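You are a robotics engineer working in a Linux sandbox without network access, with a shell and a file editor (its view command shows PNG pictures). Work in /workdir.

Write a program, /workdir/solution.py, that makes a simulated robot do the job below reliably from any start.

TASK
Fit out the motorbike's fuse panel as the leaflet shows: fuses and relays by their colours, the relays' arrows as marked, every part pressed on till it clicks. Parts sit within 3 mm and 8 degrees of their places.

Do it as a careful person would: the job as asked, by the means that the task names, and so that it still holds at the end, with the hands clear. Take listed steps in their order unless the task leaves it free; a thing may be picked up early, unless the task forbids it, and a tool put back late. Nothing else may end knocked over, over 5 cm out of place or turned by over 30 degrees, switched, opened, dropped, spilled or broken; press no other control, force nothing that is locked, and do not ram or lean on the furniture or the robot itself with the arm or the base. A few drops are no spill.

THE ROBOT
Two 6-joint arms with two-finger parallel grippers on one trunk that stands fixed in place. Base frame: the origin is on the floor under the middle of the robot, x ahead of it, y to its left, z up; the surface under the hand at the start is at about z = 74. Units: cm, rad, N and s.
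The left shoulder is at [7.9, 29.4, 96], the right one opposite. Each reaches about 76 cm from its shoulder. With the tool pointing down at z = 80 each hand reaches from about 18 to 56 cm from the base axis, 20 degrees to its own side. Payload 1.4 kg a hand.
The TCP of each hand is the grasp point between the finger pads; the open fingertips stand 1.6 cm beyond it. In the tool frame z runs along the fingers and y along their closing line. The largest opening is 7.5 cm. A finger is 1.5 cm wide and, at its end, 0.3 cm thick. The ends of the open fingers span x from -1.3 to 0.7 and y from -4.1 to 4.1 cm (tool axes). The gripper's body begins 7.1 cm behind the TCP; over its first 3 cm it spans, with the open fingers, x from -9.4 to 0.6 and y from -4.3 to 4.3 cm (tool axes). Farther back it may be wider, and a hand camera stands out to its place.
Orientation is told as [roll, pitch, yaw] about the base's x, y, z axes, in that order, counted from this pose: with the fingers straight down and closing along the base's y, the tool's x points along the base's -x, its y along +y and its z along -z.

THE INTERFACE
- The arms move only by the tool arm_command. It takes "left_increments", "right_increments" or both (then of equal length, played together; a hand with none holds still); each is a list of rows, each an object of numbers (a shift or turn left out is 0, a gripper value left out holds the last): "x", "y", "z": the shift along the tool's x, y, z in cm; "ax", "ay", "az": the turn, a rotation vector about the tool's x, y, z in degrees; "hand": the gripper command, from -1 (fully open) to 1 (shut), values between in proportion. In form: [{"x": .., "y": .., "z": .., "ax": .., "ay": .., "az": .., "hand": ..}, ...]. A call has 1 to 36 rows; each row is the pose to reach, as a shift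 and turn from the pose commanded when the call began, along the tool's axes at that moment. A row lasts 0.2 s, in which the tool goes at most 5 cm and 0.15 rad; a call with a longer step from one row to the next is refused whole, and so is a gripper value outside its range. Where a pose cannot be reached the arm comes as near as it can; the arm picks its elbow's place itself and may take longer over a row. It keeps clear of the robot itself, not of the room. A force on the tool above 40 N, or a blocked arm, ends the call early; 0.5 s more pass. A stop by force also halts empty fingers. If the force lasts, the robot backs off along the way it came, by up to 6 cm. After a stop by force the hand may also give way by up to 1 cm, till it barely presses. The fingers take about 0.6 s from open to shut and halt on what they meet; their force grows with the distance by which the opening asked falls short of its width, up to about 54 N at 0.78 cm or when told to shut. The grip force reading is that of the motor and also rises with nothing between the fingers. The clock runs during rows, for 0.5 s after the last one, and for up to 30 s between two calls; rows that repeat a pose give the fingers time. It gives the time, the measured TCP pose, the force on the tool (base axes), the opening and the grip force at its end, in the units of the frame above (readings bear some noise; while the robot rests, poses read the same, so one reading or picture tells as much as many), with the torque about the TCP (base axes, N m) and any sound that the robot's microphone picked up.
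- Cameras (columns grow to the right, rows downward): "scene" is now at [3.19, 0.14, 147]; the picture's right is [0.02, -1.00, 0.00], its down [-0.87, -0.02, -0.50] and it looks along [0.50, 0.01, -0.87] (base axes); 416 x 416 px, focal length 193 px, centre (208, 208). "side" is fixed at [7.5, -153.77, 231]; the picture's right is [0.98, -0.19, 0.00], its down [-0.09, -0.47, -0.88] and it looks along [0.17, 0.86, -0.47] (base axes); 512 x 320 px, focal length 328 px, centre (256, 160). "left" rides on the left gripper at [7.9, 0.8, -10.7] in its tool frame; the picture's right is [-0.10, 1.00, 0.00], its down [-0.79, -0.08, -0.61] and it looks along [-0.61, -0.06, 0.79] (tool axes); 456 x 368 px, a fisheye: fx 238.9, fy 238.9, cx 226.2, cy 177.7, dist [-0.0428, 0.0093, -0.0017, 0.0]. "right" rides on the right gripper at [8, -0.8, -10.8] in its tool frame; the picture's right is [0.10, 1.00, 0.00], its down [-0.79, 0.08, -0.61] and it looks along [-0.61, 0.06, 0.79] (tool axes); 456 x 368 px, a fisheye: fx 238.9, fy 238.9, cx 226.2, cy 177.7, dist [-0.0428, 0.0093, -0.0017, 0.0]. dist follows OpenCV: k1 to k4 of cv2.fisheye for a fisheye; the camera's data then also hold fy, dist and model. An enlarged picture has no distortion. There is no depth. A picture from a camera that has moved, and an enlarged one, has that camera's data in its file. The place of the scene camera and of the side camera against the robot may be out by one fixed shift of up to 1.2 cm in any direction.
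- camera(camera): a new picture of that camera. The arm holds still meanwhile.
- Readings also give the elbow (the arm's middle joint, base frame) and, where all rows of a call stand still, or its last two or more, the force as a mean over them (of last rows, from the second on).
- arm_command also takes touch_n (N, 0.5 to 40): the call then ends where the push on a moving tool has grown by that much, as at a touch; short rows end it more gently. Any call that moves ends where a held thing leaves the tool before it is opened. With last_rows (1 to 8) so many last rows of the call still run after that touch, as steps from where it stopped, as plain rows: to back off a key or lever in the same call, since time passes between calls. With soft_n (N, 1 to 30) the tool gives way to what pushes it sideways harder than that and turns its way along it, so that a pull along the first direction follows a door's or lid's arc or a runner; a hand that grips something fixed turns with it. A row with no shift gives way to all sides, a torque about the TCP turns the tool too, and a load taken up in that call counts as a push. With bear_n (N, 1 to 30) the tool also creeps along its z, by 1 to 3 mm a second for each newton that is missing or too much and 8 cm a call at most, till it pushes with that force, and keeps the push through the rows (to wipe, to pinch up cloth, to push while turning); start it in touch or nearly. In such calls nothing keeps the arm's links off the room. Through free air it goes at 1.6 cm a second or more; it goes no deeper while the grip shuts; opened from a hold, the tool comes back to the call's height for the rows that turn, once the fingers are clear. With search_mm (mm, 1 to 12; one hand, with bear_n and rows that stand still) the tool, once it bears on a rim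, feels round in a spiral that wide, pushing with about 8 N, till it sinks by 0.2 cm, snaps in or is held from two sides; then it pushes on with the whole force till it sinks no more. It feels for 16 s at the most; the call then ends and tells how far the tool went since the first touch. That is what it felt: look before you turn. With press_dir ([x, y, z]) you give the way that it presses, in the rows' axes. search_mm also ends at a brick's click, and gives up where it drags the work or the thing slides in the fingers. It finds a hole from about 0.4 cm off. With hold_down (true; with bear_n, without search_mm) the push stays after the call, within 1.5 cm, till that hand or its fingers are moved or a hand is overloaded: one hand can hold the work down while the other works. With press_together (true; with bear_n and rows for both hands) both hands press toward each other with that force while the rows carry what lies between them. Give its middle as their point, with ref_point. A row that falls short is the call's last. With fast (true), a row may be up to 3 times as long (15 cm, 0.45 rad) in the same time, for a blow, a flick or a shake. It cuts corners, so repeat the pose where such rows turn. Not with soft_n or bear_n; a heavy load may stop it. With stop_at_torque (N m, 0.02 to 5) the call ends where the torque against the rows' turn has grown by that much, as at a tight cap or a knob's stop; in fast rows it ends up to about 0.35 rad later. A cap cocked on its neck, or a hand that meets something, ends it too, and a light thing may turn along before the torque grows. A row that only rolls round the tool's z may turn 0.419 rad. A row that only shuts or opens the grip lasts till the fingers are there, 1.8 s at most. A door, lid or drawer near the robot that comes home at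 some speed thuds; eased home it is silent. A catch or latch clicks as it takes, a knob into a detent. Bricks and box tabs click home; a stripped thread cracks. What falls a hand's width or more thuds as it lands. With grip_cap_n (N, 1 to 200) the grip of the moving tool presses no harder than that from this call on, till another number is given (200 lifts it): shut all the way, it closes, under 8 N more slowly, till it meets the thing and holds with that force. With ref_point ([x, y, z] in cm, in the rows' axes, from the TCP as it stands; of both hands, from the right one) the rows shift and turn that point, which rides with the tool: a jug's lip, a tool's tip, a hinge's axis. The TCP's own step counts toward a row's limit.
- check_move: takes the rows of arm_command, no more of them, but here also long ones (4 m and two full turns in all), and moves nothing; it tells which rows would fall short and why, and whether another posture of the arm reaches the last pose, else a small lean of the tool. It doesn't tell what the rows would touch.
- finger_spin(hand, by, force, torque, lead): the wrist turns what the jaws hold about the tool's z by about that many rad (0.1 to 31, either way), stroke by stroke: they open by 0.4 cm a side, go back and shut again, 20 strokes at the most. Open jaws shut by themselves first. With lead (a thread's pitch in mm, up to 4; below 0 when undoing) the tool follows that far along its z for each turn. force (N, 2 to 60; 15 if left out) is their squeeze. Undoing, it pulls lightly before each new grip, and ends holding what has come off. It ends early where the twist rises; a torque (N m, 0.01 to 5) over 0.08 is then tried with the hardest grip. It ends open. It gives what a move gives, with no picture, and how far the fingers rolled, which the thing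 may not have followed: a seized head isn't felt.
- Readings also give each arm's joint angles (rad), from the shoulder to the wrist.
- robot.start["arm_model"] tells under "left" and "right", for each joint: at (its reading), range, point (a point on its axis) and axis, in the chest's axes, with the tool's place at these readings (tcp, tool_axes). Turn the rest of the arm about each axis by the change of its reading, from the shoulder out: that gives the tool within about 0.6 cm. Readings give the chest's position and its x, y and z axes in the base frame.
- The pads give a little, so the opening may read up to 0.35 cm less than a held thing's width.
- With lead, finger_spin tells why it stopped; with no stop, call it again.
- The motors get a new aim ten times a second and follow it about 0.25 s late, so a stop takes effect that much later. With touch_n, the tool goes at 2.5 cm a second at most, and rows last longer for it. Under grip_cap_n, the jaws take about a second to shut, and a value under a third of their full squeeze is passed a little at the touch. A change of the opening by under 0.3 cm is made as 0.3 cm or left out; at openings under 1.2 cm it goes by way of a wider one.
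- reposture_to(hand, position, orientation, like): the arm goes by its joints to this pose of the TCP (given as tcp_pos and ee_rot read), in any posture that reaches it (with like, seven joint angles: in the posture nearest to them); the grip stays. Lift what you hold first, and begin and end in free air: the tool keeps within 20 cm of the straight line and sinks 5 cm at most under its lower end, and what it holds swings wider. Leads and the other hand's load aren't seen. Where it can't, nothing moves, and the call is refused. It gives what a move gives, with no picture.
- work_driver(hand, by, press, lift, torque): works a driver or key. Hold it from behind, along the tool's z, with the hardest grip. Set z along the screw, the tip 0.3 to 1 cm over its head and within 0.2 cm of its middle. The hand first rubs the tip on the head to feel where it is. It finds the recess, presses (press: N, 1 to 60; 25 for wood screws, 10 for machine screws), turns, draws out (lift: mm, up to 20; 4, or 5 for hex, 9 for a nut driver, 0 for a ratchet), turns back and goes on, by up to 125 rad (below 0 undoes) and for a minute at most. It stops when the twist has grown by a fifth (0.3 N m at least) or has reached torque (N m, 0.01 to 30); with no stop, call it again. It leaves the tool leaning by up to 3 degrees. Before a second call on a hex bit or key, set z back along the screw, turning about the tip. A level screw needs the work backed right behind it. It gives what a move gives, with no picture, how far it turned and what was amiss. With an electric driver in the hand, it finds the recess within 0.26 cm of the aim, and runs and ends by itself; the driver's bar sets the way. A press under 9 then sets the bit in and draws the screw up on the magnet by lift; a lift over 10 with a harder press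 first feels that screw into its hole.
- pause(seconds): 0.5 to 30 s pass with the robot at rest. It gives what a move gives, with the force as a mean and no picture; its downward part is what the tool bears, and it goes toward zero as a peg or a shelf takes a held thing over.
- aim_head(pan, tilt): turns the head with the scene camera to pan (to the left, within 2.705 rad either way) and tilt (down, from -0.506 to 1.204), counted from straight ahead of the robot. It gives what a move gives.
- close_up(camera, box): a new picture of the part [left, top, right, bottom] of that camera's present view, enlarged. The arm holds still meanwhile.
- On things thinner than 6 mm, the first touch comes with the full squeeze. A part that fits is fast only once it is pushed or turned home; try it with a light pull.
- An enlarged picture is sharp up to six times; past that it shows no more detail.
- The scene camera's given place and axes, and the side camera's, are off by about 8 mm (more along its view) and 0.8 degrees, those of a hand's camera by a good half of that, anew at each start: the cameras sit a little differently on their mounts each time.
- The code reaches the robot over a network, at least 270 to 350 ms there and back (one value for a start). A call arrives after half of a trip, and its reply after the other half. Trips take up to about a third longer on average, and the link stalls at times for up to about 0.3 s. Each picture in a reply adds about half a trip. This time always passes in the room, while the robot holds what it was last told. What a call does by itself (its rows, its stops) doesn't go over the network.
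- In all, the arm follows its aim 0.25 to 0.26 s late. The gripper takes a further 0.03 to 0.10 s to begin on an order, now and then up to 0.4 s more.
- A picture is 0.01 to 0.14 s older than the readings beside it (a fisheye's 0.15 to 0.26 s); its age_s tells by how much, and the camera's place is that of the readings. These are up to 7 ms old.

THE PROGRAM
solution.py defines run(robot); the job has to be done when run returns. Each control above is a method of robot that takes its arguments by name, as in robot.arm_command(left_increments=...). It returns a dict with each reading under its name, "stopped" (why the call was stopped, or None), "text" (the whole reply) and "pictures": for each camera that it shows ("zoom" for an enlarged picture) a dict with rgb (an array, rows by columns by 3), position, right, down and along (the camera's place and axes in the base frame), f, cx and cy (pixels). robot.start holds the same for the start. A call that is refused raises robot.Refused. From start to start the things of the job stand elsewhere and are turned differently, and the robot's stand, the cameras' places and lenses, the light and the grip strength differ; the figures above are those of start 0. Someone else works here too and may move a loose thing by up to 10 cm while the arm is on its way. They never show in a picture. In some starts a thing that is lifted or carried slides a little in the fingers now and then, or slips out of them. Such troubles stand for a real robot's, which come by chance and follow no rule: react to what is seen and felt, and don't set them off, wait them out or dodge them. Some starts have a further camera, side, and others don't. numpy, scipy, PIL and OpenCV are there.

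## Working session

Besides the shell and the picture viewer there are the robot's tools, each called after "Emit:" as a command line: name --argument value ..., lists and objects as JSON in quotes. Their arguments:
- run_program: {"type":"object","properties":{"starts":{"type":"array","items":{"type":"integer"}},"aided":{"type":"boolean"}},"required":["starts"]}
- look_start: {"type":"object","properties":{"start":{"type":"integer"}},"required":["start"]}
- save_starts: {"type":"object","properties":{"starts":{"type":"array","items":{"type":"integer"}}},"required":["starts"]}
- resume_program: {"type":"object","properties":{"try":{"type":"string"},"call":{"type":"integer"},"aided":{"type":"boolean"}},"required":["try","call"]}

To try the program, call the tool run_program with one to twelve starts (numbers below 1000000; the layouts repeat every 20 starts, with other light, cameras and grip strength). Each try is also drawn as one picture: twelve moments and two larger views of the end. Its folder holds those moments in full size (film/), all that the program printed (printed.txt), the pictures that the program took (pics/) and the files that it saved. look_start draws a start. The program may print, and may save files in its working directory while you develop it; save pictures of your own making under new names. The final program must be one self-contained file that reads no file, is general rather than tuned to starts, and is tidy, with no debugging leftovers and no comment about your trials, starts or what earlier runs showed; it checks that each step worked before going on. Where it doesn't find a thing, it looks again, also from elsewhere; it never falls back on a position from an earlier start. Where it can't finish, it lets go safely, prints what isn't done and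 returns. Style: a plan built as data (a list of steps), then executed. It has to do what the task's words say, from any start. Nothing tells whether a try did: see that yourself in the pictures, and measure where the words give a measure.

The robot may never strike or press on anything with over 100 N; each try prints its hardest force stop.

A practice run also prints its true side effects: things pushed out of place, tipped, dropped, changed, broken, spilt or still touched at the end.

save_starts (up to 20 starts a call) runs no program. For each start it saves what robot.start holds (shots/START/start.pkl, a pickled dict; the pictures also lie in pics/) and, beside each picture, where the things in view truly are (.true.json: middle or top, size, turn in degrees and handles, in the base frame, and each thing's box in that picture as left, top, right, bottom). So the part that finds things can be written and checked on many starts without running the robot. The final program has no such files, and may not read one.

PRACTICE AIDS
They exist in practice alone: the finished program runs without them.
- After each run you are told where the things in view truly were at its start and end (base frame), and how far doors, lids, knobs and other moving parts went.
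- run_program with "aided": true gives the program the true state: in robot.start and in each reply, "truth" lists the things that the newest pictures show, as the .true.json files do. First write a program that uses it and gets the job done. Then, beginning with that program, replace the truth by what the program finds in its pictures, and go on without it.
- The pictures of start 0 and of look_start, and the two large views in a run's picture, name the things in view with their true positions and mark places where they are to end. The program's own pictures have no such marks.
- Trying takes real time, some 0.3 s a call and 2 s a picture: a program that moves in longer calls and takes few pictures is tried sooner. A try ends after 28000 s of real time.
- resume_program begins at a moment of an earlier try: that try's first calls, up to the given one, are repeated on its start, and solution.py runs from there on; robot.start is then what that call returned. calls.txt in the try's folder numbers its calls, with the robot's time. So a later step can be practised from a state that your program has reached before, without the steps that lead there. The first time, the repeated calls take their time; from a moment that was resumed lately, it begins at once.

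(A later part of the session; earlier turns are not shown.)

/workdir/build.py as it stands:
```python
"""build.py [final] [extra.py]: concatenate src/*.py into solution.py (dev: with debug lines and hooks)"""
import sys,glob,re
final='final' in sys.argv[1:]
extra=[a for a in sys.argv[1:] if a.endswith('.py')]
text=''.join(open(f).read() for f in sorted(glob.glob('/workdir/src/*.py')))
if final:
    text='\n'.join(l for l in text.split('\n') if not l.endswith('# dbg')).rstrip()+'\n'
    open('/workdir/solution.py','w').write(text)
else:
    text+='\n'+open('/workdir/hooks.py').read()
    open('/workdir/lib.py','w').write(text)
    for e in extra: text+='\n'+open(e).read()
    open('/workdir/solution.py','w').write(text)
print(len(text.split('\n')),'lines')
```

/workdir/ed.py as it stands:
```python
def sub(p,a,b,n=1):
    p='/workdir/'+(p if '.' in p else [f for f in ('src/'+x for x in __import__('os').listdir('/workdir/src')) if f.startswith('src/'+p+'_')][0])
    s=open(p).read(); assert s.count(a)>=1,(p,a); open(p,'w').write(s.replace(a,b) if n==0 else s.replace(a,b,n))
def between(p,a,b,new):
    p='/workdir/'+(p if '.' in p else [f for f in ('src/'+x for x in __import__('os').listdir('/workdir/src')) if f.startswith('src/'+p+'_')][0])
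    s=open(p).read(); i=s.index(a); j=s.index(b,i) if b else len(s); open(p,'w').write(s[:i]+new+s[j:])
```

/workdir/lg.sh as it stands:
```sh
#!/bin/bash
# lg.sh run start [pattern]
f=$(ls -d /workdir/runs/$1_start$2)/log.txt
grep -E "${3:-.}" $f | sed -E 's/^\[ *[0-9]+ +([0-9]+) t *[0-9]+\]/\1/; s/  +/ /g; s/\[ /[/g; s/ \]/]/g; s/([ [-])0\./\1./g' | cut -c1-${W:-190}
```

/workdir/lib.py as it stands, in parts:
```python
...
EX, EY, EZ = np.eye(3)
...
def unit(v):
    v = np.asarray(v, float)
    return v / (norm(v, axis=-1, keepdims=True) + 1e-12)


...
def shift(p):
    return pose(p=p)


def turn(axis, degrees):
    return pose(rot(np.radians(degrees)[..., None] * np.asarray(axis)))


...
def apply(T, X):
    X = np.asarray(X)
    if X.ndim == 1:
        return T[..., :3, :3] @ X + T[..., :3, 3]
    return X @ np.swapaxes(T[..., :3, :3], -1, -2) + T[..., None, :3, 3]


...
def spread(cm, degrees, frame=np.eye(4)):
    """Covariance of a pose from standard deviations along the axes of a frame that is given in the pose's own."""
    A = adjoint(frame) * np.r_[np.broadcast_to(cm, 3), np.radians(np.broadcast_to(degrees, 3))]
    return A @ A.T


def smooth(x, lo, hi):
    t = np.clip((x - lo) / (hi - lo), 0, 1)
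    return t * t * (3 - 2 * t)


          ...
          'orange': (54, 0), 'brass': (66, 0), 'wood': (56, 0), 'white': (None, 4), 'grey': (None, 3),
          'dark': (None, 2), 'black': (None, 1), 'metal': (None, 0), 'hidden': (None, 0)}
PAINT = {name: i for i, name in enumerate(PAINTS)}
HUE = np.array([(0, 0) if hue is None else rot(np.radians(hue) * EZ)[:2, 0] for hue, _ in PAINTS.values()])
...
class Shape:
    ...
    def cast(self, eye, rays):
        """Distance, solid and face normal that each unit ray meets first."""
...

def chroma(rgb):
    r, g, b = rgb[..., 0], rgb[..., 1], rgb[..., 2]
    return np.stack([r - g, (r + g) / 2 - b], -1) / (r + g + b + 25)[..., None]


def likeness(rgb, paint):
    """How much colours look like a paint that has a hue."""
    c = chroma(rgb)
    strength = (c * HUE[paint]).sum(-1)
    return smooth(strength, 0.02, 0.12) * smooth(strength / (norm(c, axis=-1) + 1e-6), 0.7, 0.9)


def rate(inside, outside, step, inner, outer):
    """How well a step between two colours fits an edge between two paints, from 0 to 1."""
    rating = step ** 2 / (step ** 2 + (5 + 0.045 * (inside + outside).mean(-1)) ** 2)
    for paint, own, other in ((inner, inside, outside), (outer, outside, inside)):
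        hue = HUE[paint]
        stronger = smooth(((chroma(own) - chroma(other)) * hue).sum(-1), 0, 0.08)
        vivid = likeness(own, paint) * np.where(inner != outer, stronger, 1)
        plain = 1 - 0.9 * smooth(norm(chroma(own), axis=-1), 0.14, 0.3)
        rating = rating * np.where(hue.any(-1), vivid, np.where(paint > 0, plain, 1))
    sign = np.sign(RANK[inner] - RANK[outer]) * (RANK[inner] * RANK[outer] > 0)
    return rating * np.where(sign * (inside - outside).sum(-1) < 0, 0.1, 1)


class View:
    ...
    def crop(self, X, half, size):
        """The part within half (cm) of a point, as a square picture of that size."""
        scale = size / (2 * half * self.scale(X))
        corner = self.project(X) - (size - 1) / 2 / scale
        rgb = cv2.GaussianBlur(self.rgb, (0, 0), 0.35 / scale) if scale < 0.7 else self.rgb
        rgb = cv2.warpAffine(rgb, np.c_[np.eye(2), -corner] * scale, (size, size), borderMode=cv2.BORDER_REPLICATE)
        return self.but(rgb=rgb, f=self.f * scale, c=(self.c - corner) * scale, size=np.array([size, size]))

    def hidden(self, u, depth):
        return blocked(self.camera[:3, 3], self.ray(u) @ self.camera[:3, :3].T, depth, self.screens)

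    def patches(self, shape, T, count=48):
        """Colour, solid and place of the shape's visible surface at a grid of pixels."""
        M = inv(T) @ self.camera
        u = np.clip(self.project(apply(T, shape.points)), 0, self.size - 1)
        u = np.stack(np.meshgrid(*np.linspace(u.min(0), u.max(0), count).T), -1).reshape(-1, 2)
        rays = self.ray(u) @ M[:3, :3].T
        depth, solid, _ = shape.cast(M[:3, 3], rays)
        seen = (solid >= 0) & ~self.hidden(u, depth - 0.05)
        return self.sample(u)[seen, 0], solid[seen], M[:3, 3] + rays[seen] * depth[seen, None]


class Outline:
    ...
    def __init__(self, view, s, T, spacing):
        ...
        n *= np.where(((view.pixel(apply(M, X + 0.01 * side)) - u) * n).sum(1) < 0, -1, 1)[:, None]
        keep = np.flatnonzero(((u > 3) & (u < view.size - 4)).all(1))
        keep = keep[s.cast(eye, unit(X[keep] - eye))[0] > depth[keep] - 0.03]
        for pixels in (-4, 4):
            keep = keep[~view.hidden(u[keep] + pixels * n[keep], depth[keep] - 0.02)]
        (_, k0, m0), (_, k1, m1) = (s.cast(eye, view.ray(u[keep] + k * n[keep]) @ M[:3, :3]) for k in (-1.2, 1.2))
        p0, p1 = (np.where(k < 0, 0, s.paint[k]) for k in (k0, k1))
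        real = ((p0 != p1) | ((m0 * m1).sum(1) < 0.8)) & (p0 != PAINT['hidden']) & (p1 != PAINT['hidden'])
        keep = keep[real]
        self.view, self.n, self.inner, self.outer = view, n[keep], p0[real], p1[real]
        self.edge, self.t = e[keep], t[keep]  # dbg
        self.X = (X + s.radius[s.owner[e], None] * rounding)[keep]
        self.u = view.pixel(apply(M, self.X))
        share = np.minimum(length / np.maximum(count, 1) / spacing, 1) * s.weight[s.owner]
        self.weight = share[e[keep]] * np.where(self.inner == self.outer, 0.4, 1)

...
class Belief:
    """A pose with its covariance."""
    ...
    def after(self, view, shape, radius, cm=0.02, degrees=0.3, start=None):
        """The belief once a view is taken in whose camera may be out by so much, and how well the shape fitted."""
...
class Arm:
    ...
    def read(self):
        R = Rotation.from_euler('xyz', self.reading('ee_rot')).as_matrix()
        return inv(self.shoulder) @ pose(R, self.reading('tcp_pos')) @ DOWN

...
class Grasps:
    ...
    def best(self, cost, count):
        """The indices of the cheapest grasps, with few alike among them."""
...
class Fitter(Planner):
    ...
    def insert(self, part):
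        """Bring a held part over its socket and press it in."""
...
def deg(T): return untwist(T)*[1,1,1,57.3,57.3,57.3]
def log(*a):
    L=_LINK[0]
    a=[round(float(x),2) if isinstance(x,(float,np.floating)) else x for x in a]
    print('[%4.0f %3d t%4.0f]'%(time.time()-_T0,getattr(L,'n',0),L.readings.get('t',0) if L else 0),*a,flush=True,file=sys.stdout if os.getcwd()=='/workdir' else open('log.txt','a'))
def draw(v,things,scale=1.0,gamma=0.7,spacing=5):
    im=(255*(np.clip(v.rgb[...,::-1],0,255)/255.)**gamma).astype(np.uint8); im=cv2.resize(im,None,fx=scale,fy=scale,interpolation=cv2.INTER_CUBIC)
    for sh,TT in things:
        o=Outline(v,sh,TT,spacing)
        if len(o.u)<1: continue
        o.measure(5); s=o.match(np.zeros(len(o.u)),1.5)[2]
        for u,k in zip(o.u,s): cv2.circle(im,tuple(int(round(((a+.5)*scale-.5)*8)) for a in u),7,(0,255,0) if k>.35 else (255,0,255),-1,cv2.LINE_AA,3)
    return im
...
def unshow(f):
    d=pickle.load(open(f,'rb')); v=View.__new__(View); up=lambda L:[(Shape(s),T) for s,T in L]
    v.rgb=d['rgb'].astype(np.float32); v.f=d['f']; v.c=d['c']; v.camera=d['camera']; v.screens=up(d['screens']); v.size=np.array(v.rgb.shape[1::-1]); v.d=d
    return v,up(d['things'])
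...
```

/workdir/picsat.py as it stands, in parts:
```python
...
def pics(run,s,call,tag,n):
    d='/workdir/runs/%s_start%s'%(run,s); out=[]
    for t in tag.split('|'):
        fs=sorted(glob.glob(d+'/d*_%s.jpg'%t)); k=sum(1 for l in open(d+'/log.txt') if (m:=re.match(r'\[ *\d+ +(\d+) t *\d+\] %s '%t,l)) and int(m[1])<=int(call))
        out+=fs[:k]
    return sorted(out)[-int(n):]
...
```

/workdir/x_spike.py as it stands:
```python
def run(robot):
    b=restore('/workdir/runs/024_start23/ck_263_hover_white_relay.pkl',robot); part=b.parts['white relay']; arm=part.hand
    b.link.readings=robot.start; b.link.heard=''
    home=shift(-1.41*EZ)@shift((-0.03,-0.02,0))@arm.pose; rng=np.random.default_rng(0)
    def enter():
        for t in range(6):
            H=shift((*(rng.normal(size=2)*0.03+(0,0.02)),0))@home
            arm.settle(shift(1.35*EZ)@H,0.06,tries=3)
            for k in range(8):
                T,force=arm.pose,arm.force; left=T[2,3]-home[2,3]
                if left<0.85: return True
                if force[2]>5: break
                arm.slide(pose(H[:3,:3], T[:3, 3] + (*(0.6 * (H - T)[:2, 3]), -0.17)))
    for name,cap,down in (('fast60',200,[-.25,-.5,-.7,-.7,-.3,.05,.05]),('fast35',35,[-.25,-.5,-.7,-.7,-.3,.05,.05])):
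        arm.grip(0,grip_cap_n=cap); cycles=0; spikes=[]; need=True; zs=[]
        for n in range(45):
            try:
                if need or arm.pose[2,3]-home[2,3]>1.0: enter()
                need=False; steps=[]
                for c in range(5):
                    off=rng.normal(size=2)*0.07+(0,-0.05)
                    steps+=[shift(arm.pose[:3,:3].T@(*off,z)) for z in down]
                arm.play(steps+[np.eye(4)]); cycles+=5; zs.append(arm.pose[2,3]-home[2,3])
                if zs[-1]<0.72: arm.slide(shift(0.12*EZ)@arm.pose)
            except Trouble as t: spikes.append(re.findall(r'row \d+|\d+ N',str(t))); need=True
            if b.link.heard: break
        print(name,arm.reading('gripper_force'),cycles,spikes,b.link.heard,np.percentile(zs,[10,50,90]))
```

```bash
cd /workdir && for s in 20 21 22 23 24 25 26 27; do W=110 ./lg.sh 024 $s "TROUBLE|FAILED" | awk -v s=$s '{print s,$0}' ; done; ls runs/024_start2[0134]/ck* | tr '\n' ' ' | sed 's#runs/024_start##g'
```

```text
20 191 TROUBLE the blue relay did not find its socket
20 300 TROUBLE the white relay is not where it was seen
20 308 TROUBLE the white relay is not where it was seen
20 812 TROUBLE the left hand does not see the red fuse that it is to take
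20 821 TROUBLE the left hand does not see the red fuse that it is to take
20 829 TROUBLE the left hand does not see the red fuse that it is to take
20 837 TROUBLE the left hand does not see the red fuse that it is to take
20 837 FAILED fit the red fuse the left hand does not see the red fuse that it is to take
20 838 FAILED let go there is no room to lay the red fuse down
21 644 TROUBLE the left arm was stopped: stopped in row 4 (left hand): the held thing left the tool; the commande
21 670 TROUBLE the left arm was stopped: stopped in row 2 (left hand): the held thing left the tool; the commande
21 687 TROUBLE the yellow fuse cannot be grasped as it lies
21 695 TROUBLE the yellow fuse is not where it was seen
21 695 FAILED fit the yellow fuse the yellow fuse is not where it was seen
21 964 TROUBLE the left hand missed the red fuse
21 989 TROUBLE the left arm was stopped: stopped in row 2 (left hand): the held thing left the tool; the commande
21 1013 TROUBLE the red fuse is not where it was seen
21 1066 TROUBLE the left hand missed the red fuse
21 1066 FAILED fit the red fuse the left hand missed the red fuse
21 1126 TROUBLE the left hand does not see the blue fuse that it is to take
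21 1134 TROUBLE the left hand does not see the blue fuse that it is to take
21 1142 TROUBLE the left hand does not see the blue fuse that it is to take
21 1150 TROUBLE the left hand does not see the blue fuse that it is to take
21 1150 FAILED fit the blue fuse the left hand does not see the blue fuse that it is to take
21 1151 FAILED let go there is no room to lay the blue fuse down
22 352 TROUBLE the left hand missed the flasher can
22 650 TROUBLE the left hand does not see the yellow fuse that it is to take
22 836 TROUBLE the left hand missed the red fuse
22 930 TROUBLE the left arm finds no clear way
22 933 TROUBLE the left arm finds no clear way
23 311 TROUBLE the flasher can is not where it was seen
23 638 TROUBLE the left hand does not see the yellow fuse that it is to take
23 650 TROUBLE the left hand does not see the yellow fuse that it is to take
23 666 TROUBLE the left hand does not see the yellow fuse that it is to take
23 682 TROUBLE the left hand does not see the yellow fuse that it is to take
23 682 FAILED fit the yellow fuse the left hand does not see the yellow fuse that it is to take
23 684 FAILED let go there is no room to lay the yellow fuse down
24 582 TROUBLE the left hand missed the yellow fuse
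24 609 TROUBLE the left hand missed the yellow fuse
24 1040 TROUBLE the right hand does not see the blue fuse that it is to take
24 1071 TROUBLE the left hand does not see the blue fuse that it is to take
24 1079 TROUBLE the left hand does not see the blue fuse that it is to take
24 1087 TROUBLE the left hand does not see the blue fuse that it is to take
24 1087 FAILED fit the blue fuse the left hand does not see the blue fuse that it is to take
24 1088 FAILED let go there is no room to lay the blue fuse down
25 602 TROUBLE the right hand missed the yellow fuse
25 707 TROUBLE the left hand does not see the green fuse that it is to take
25 869 TROUBLE the left hand does not see the red fuse that it is to take
26 521 TROUBLE the left arm finds no clear way
26 621 TROUBLE the green fuse is not where it was seen
26 748 TROUBLE the left hand does not see the red fuse that it is to take
27 164 TROUBLE the white relay is not where it was seen
27 1013 FAILED fit the flasher can the flasher can does not click
27 1261 TROUBLE the left hand missed the red fuse
27 1287 TROUBLE the left hand missed the red fuse
20/ck_068_cal.pkl 20/ck_181_hover_blue_relay.pkl 20/ck_211_hover_blue_relay.pkl 20/ck_276_hover_blue_relay.pkl 20/ck_293_blue_relay.pkl 20/ck_394_hover_white_relay.pkl 20/ck_412_white_relay.pkl 20/ck_482_hover_flasher_can.pkl 20/ck_503_flasher_can.pkl 20/ck_566_hover_ignition_unit.pkl 20/ck_583_ignition_unit.pkl 20/ck_657_hover_yellow_fuse.pkl 20/ck_673_yellow_fuse.pkl 20/ck_739_hover_green_fuse.pkl 20/ck_758_green_fuse.pkl 21/ck_068_cal.pkl 21/ck_157_hover_blue_relay.pkl 21/ck_174_blue_relay.pkl 21/ck_268_hover_white_relay.pkl 21/ck_283_white_relay.pkl 21/ck_405_hover_flasher_can.pkl 21/ck_423_flasher_can.pkl 21/ck_490_hover_ignition_unit.pkl 21/ck_506_ignition_unit.pkl 21/ck_574_hover_yellow_fuse.pkl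 21/ck_760_hover_green_fuse.pkl 21/ck_772_green_fuse.pkl 21/ck_909_hover_red_fuse.pkl 23/ck_068_cal.pkl 23/ck_156_hover_blue_relay.pkl 23/ck_173_blue_relay.pkl 23/ck_263_hover_white_relay.pkl 23/ck_298_white_relay.pkl 23/ck_468_hover_flasher_can.pkl 23/ck_486_flasher_can.pkl 23/ck_559_hover_ignition_unit.pkl 23/ck_576_ignition_unit.pkl 24/ck_068_cal.pkl 24/ck_152_hover_blue_relay.pkl 24/ck_169_blue_relay.pkl 24/ck_261_hover_white_relay.pkl 24/ck_276_white_relay.pkl 24/ck_455_hover_flasher_can.pkl 24/ck_473_flasher_can.pkl 24/ck_539_hover_ignition_unit.pkl 24/ck_556_ignition_unit.pkl 24/ck_709_hover_yellow_fuse.pkl 24/ck_723_yellow_fuse.pkl 24/ck_834_hover_green_fuse.pkl 24/ck_860_green_fuse.pkl 24/ck_931_hover_red_fuse.pkl 24/ck_945_red_fuse.pkl 
```

```bash
cd /workdir && cat picsat.py; python3 - <<'EOF'
import glob,re
for s in (20,21,22,23,24,25,26):
    L=open(f'runs/024_start{s}/log.txt').read().split('\n'); n=0; out=[]
    files=sorted(glob.glob(f'runs/024_start{s}/d*_offer.pkl'))
    for i,l in enumerate(L):
        if re.search(r'\] offer ',l):
            if 'does not see' in L[i+1]: out.append((files[n].split('/')[-1][:4],l.split('offer')[1][:16]))
            n+=1
    print(s,out)
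EOF
```

```text
"""picsat.py RUN START call tagregex n : names of the last n pictures logged up to that call (pictures and log lines pair up by order)"""
import sys,re,glob
def pics(run,s,call,tag,n):
    d='/workdir/runs/%s_start%s'%(run,s); out=[]
    for t in tag.split('|'):
        fs=sorted(glob.glob(d+'/d*_%s.jpg'%t)); k=sum(1 for l in open(d+'/log.txt') if (m:=re.match(r'\[ *\d+ +(\d+) t *\d+\] %s '%t,l)) and int(m[1])<=int(call))
        out+=fs[:k]
    return sorted(out)[-int(n):]
if __name__=='__main__': print(' '.join(pics(*sys.argv[1:])))
20 [('d246', ' 0.11 259 0.27 ['), ('d249', ' 0.19 241 0.57 ['), ('d252', ' 0.21 242 0.57 ['), ('d255', ' 0.2 245 0.56 [ ')]
21 [('d327', ' 0.2 230 0.58 [ '), ('d330', ' 0.2 243 0.58 [ '), ('d333', ' 0.21 316 0.62 ['), ('d336', ' 0.2 293 0.64 [ ')]
22 [('d190', ' 0.11 258 0.35 [')]
23 [('d198', ' 0.27 363 0.49 ['), ('d203', ' 0.23 292 0.6 [ '), ('d210', ' 0.22 318 0.58 ['), ('d217', ' 0.24 381 0.58 [')]
24 [('d306', ' 0.22 702 0.66 ['), ('d317', ' 0.22 255 0.63 ['), ('d320', ' 0.22 204 0.61 ['), ('d323', ' 0.2 207 0.6 [ 0')]
25 [('d217', ' 0.38 470 0.36 ['), ('d269', ' 0.18 227 0.58 [')]
26 [('d237', ' 0.42 437 0.35 [')]
```

```bash
cd /workdir && cat > /tmp/m1.py <<'EOF'
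import sys; sys.path.insert(0,'/workdir')
from lib import *
import glob
L=[(20,246),(20,252),(21,327),(22,190),(23,198),(23,210),(24,306),(24,317),(25,217),(25,269),(26,237),(21,336)]
ims=[]
for s,n in L:
    v,th=unshow(glob.glob(f'runs/024_start{s}/d{n}_*.pkl')[0]); sh,T=th[0]
    c=v.crop(apply(T,sh.middle),1.7,260); im=draw(c,[(sh,T)],spacing=9); cv2.putText(im,f'{s} {n}',(2,12),0,.45,(0,255,255),1); ims.append(im)
cv2.imwrite('/tmp/a.png',np.vstack([np.hstack(ims[i:i+4]) for i in (0,4,8)]))
EOF
python3 /tmp/m1.py
```

```text
(no output)
```

View /tmp/a.png

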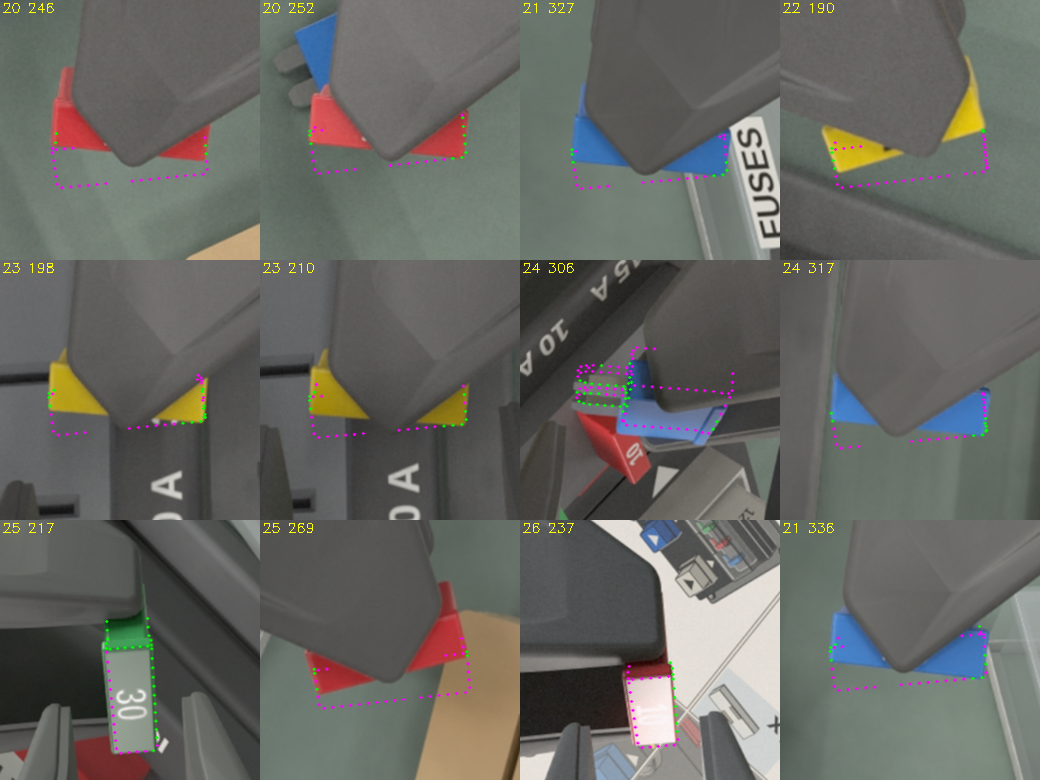

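```bash
cd /workdir && python3 - <<'EOF'
from ed import *
sub('b',"""'metal': (None, 0), 'hidden': (None, 0)}""","""'metal': (None, 0), 'hidden': (None, 0), 'glare': (None, 0)}""")
sub('c',"""        vivid = likeness(own, paint) * np.where(inner != outer, stronger, 1)
        plain = 1 - 0.9 * smooth(norm(chroma(own), axis=-1), 0.14, 0.3)
        rating = rating * np.where(hue.any(-1), vivid, np.where(paint > 0, plain, 1))
""","""        vivid = likeness(own, paint) * np.where((inner != outer) & ~glare, stronger, 1)
        plain = 1 - 0.9 * smooth(norm(chroma(own), axis=-1), 0.14, 0.3)
        rating = rating * np.where(hue.any(-1), vivid, np.where((paint > 0) & (paint != PAINT['glare']), plain, 1))
""")
sub('c',"""    for paint, own, other in ((inner""","""    glare = (inner == PAINT['glare']) | (outer == PAINT['glare'])
    for paint, own, other in ((inner""")
sub('c',"""        keep = keep[real]
""","""        p0, p1 = (np.where(HUE[p].any(1) & (np.abs((m * unit(X[keep] - eye)).sum(1)) < GRAZING), PAINT['glare'], p)
                  for p, m in ((p0, m0), (p1, m1)))
        keep = keep[real]
""")
sub('c',"""        self.edge, self.t = e[keep], t[keep]  # dbg
""","")
sub('c',"np.where(self.inner == self.outer, 0.4, 1)","np.where((self.inner == self.outer) | (self.inner == PAINT['glare']), 0.4, 1)")
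sub('c',"""def chroma(rgb):""","""GRAZING = 0.3  # faces seen at a smaller cosine mirror the light instead of showing their colour


def chroma(rgb):""")
sub('c',"""        depth, solid, _ = shape.cast(M[:3, 3], rays)
        seen = (solid >= 0) & ~self.hidden(u, depth - 0.05)""","""        depth, solid, normal = shape.cast(M[:3, 3], rays)
        seen = ((normal * rays).sum(1) < -GRAZING) & ~self.hidden(u, depth - 0.05)""")
EOF
python3 build.py; cat > /tmp/m2.py <<'EOF'
import sys; sys.path.insert(0,'/workdir')
from lib import *
import glob,lib
L=[(20,246),(21,327),(22,190),(23,198),(24,306),(24,317),(25,269),(21,336)]
ims=[]
for s,n in L:
    f=[f for f in sorted(glob.glob(f'runs/024_start{s}/d*_inspect.pkl')) if int(f.split('/')[-1][1:4])<n][-1]
    v,th=unshow(f); sh,T=th[0]
    pads=inv(T)@shift(.5*EZ); r=[]
    for g in (0,0.3):
        lib.GRAZING=g
        fits=[Belief(T,spread((.3,.02,.3),(1,15,1),pads)).after(v,sh,.3,start=T@pads@turn(EY,a)@inv(pads))[1] for a in (-24,-12,0,12,24)]
        r.append(' '.join('%.2f/%3.0f'%(f.score,deg(f.T@inv(T))[4]) for f in fits)); best=max(fits,key=lambda f:f.score)
    print(s,n,' | '.join(r))
    c=v.crop(apply(T,sh.middle),1.5,260); im=draw(c,[(sh,best.T)],spacing=9); cv2.putText(im,f'{s} {n}',(2,12),0,.45,(0,255,255),1); ims.append(im)
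cv2.imwrite('/tmp/a.png',np.vstack([np.hstack(ims[i:i+4]) for i in (0,4)]))
EOF
python3 /tmp/m2.py
```

```text
2032 lines
20 246 0.70/-12 0.72/-12 0.70/ -1 0.67/  1 0.37/ 19 | 0.50/-15 0.68/-11 0.72/ -1 0.56/  7 0.41/ 19
21 327 0.43/-22 0.52/-12 0.65/  0 0.60/  1 0.18/ 21 | 0.45/-21 0.73/-12 0.72/ -0 0.65/  1 0.22/ 21
22 190 0.76/-12 0.76/-12 0.49/  0 0.43/  6 0.32/ 24 | 0.73/-12 0.65/ -5 0.49/  0 0.35/  6 0.32/ 24
23 198 0.48/-16 0.60/-11 0.76/  0 0.76/  1 0.23/ 18 | 0.53/-13 0.65/ -9 0.77/  0 0.74/  1 0.26/ 18
24 306 0.75/-18 0.65/ -0 0.65/ -0 0.63/ -0 0.30/ 12 | 0.72/-22 0.60/-29 0.61/ -0 0.58/ -2 0.30/ 12
24 317 0.44/-18 0.53/-13 0.63/  0 0.60/  1 0.23/ 21 | 0.56/-19 0.69/-12 0.72/  0 0.64/  2 0.29/ 21
25 269 0.48/-15 0.77/-10 0.73/  1 0.71/  2 0.31/ 22 | 0.53/-14 0.74/-10 0.74/  1 0.71/  2 0.31/ 22
21 336 0.40/-22 0.55/-12 0.65/ -0 0.64/  1 0.25/ 19 | 0.43/-23 0.74/-12 0.74/ -1 0.71/  1 0.32/ 19
```

View /tmp/a.png

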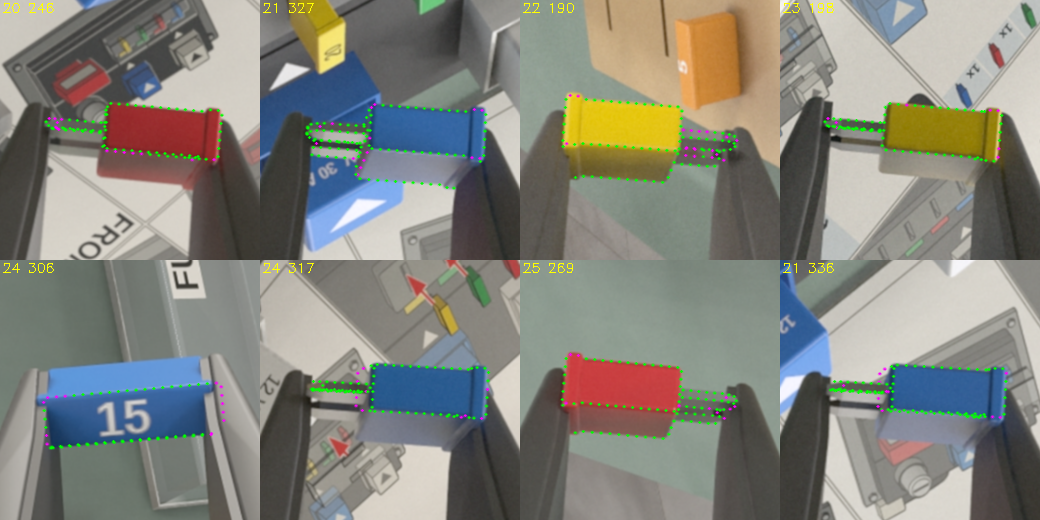

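```bash
cd /workdir && f(){ W=170 ./lg.sh 024 $1 | awk -v a=$2 -v b=$3 '$1>=a && $1<=b' | grep -vE "press|spot|fixture|leaflet|identify|leaning|stand|stops so"; echo; }; f 22 890 950; f 26 516 532; f 21 895 909; f 20 165 191
```

```text
891 socket right .76 3155 [.09 . .02] [.46 -.25 .02]
892 socket left .65 2409 [.1 .04 -.03] [.08 -.42 .67]
892 gauge .66 233 [-.25 .03 2.21] [-. -.1 -.05 -.03 .04 .03]
892 gauge .42 66 [-.23 -.38 2.42] [-.02 .42 .18 -.13 -.04 .13]
897 socket right .8 1267 [.04 .06 .15] [.26 .18 .02]
898 socket left .63 2217 [.1 -. -.01] [.11 -.55 .54]
898 gauge .73 195 [-.02 .3 .63] [.01 -.08 -.04 -.03 .06 .05]
898 gauge .22 74 [-. .06 .74] [-.02 .24 .11 -.1 -.08 .06]
903 checkpoint hover red fuse
926 eased [-2.13 .95 .84 1.54 -.35 .22] [-.41 .18 -1.4] 
930 socket right .84 2515 [-.06 .17 .12] [.22 .07 .06]
930 check red fuse .0 178 [. . . . . .] False
930 TROUBLE the left arm finds no clear way
933 TROUBLE the left arm finds no clear way
946 confirm red fuse [.62 .8] [-5.88 6.19 4.41] [-. 1. -.]
946 chain red fuse 8.71 [('right', [.0, 1.0, .3], [-1.0, .0, .0], [.0, .0, -.0]), ('left', [.3, .0, -1.0], [.0, 1.0, .0], [-.2, .0, .6])]
946 chain red fuse 8.71 [('right', [.0, 1.0, .3], [-1.0, .0, .0], [.0, .0, -.0]), ('left', [.3, .0, -1.0], [.0, 1.0, .0], [-.2, .0, .6])]

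517 eased [.21 -.07 -.08 -.19 .12 -.07] [8.11 1.23 .67] heard: snap
521 socket right .78 2132 [-.02 .09 -.03] [.49 -.13 .15]
521 check ignition unit .86 786 [-. -.03 .13 1.29 .19 .01] True
521 SEATED ignition unit
521 checkpoint ignition unit
521 ===== fit the yellow fuse
521 TROUBLE the left arm finds no clear way
526 TEXT arm_command right hand out of reach, approached as far as the arm can: row 3 (row 3: joint 4 at its end (1 is at the shoulder); short by 1.3 cm and .017 rad)

897 socket left .78 2755 [.03 -.01 -.02] [.02 -.13 .2]
898 socket right .6 2539 [-.03 -.18 -.34] [-.17 .18 -.06]
898 gauge .63 162 [-.2 .17 2.04] [-. -.01 -.25 .01 .02 -.06]
898 gauge .05 127 [-.17 .17 2.19] [-.02 -. .14 -.03 . -.]
903 socket left .78 2671 [.02 -.12 .04] [.07 . -.03]
904 socket right .58 2329 [-.03 -.15 -.36] [-.13 .2 -.05]
904 gauge .6 158 [.01 .03 .96] [-. -.01 -.16 .01 .02 -.1]
904 gauge .08 143 [.01 .02 .86] [-. .01 -.09 .35 .02 -.01]
909 checkpoint hover red fuse

165 inspect blue relay .52 1351 .92 [-.15 .01 .24 -.41 -6. -.3] 2.7
165 arrow .95 1.0 [.9 .67 .6 .67] [9.27 7.23 6.41 7.21]
168 socket right .76 3089 [.06 .05 -.02] [.53 .9 -.02]
169 socket left .72 3948 [-.19 -.08 -.11] [.17 .06 -.19]
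169 gauge .66 922 [-.22 .39 3.37] [-.07 .05 .2 .24 .45 .14]
169 gauge .16 683 [-.21 .36 3.2] [.01 -.04 -.17 .1 -.03 .03]
175 socket right .76 3508 [. .03 -.03] [.49 .68 .12]
176 socket left .7 3749 [-.17 -.07 -.1] [.14 .01 -.18]
176 gauge .54 736 [.25 -.12 1.58] [-.01 -.08 .09 -1.21 -.29 .4]
176 gauge .38 593 [.25 -.18 1.53] [. -.07 -.05 -.62 .04 .4]
181 checkpoint hover blue relay
190 eased [.77 .08 -1.23 -.17 1.43 -.63] [.65 .13 2.59] 
191 TROUBLE the blue relay did not find its socket
```

```bash
cd /workdir && cat > /tmp/m1.py <<'EOF'
import sys; sys.path.insert(0,'/workdir')
from lib import *
from picsat import pics
ims=[]
for s,c,n in [(21,904,4),(22,898,4)]:
  for f in pics('024',s,c,'gauge',n):
    v,th=unshow(f[:-3]+'pkl'); sh,T=th[0]
    c=v.crop(apply(T,sh.middle),2.2,260); im=draw(c,[(sh,T)],spacing=9); cv2.putText(im,f'{s} {f[-14:-10]}',(2,12),0,.45,(0,255,255),1); ims.append(im)
cv2.imwrite('/tmp/a.png',np.vstack([np.hstack(ims[i:i+4]) for i in (0,4)]))
EOF
python3 /tmp/m1.py
```

```text
(no output)
```

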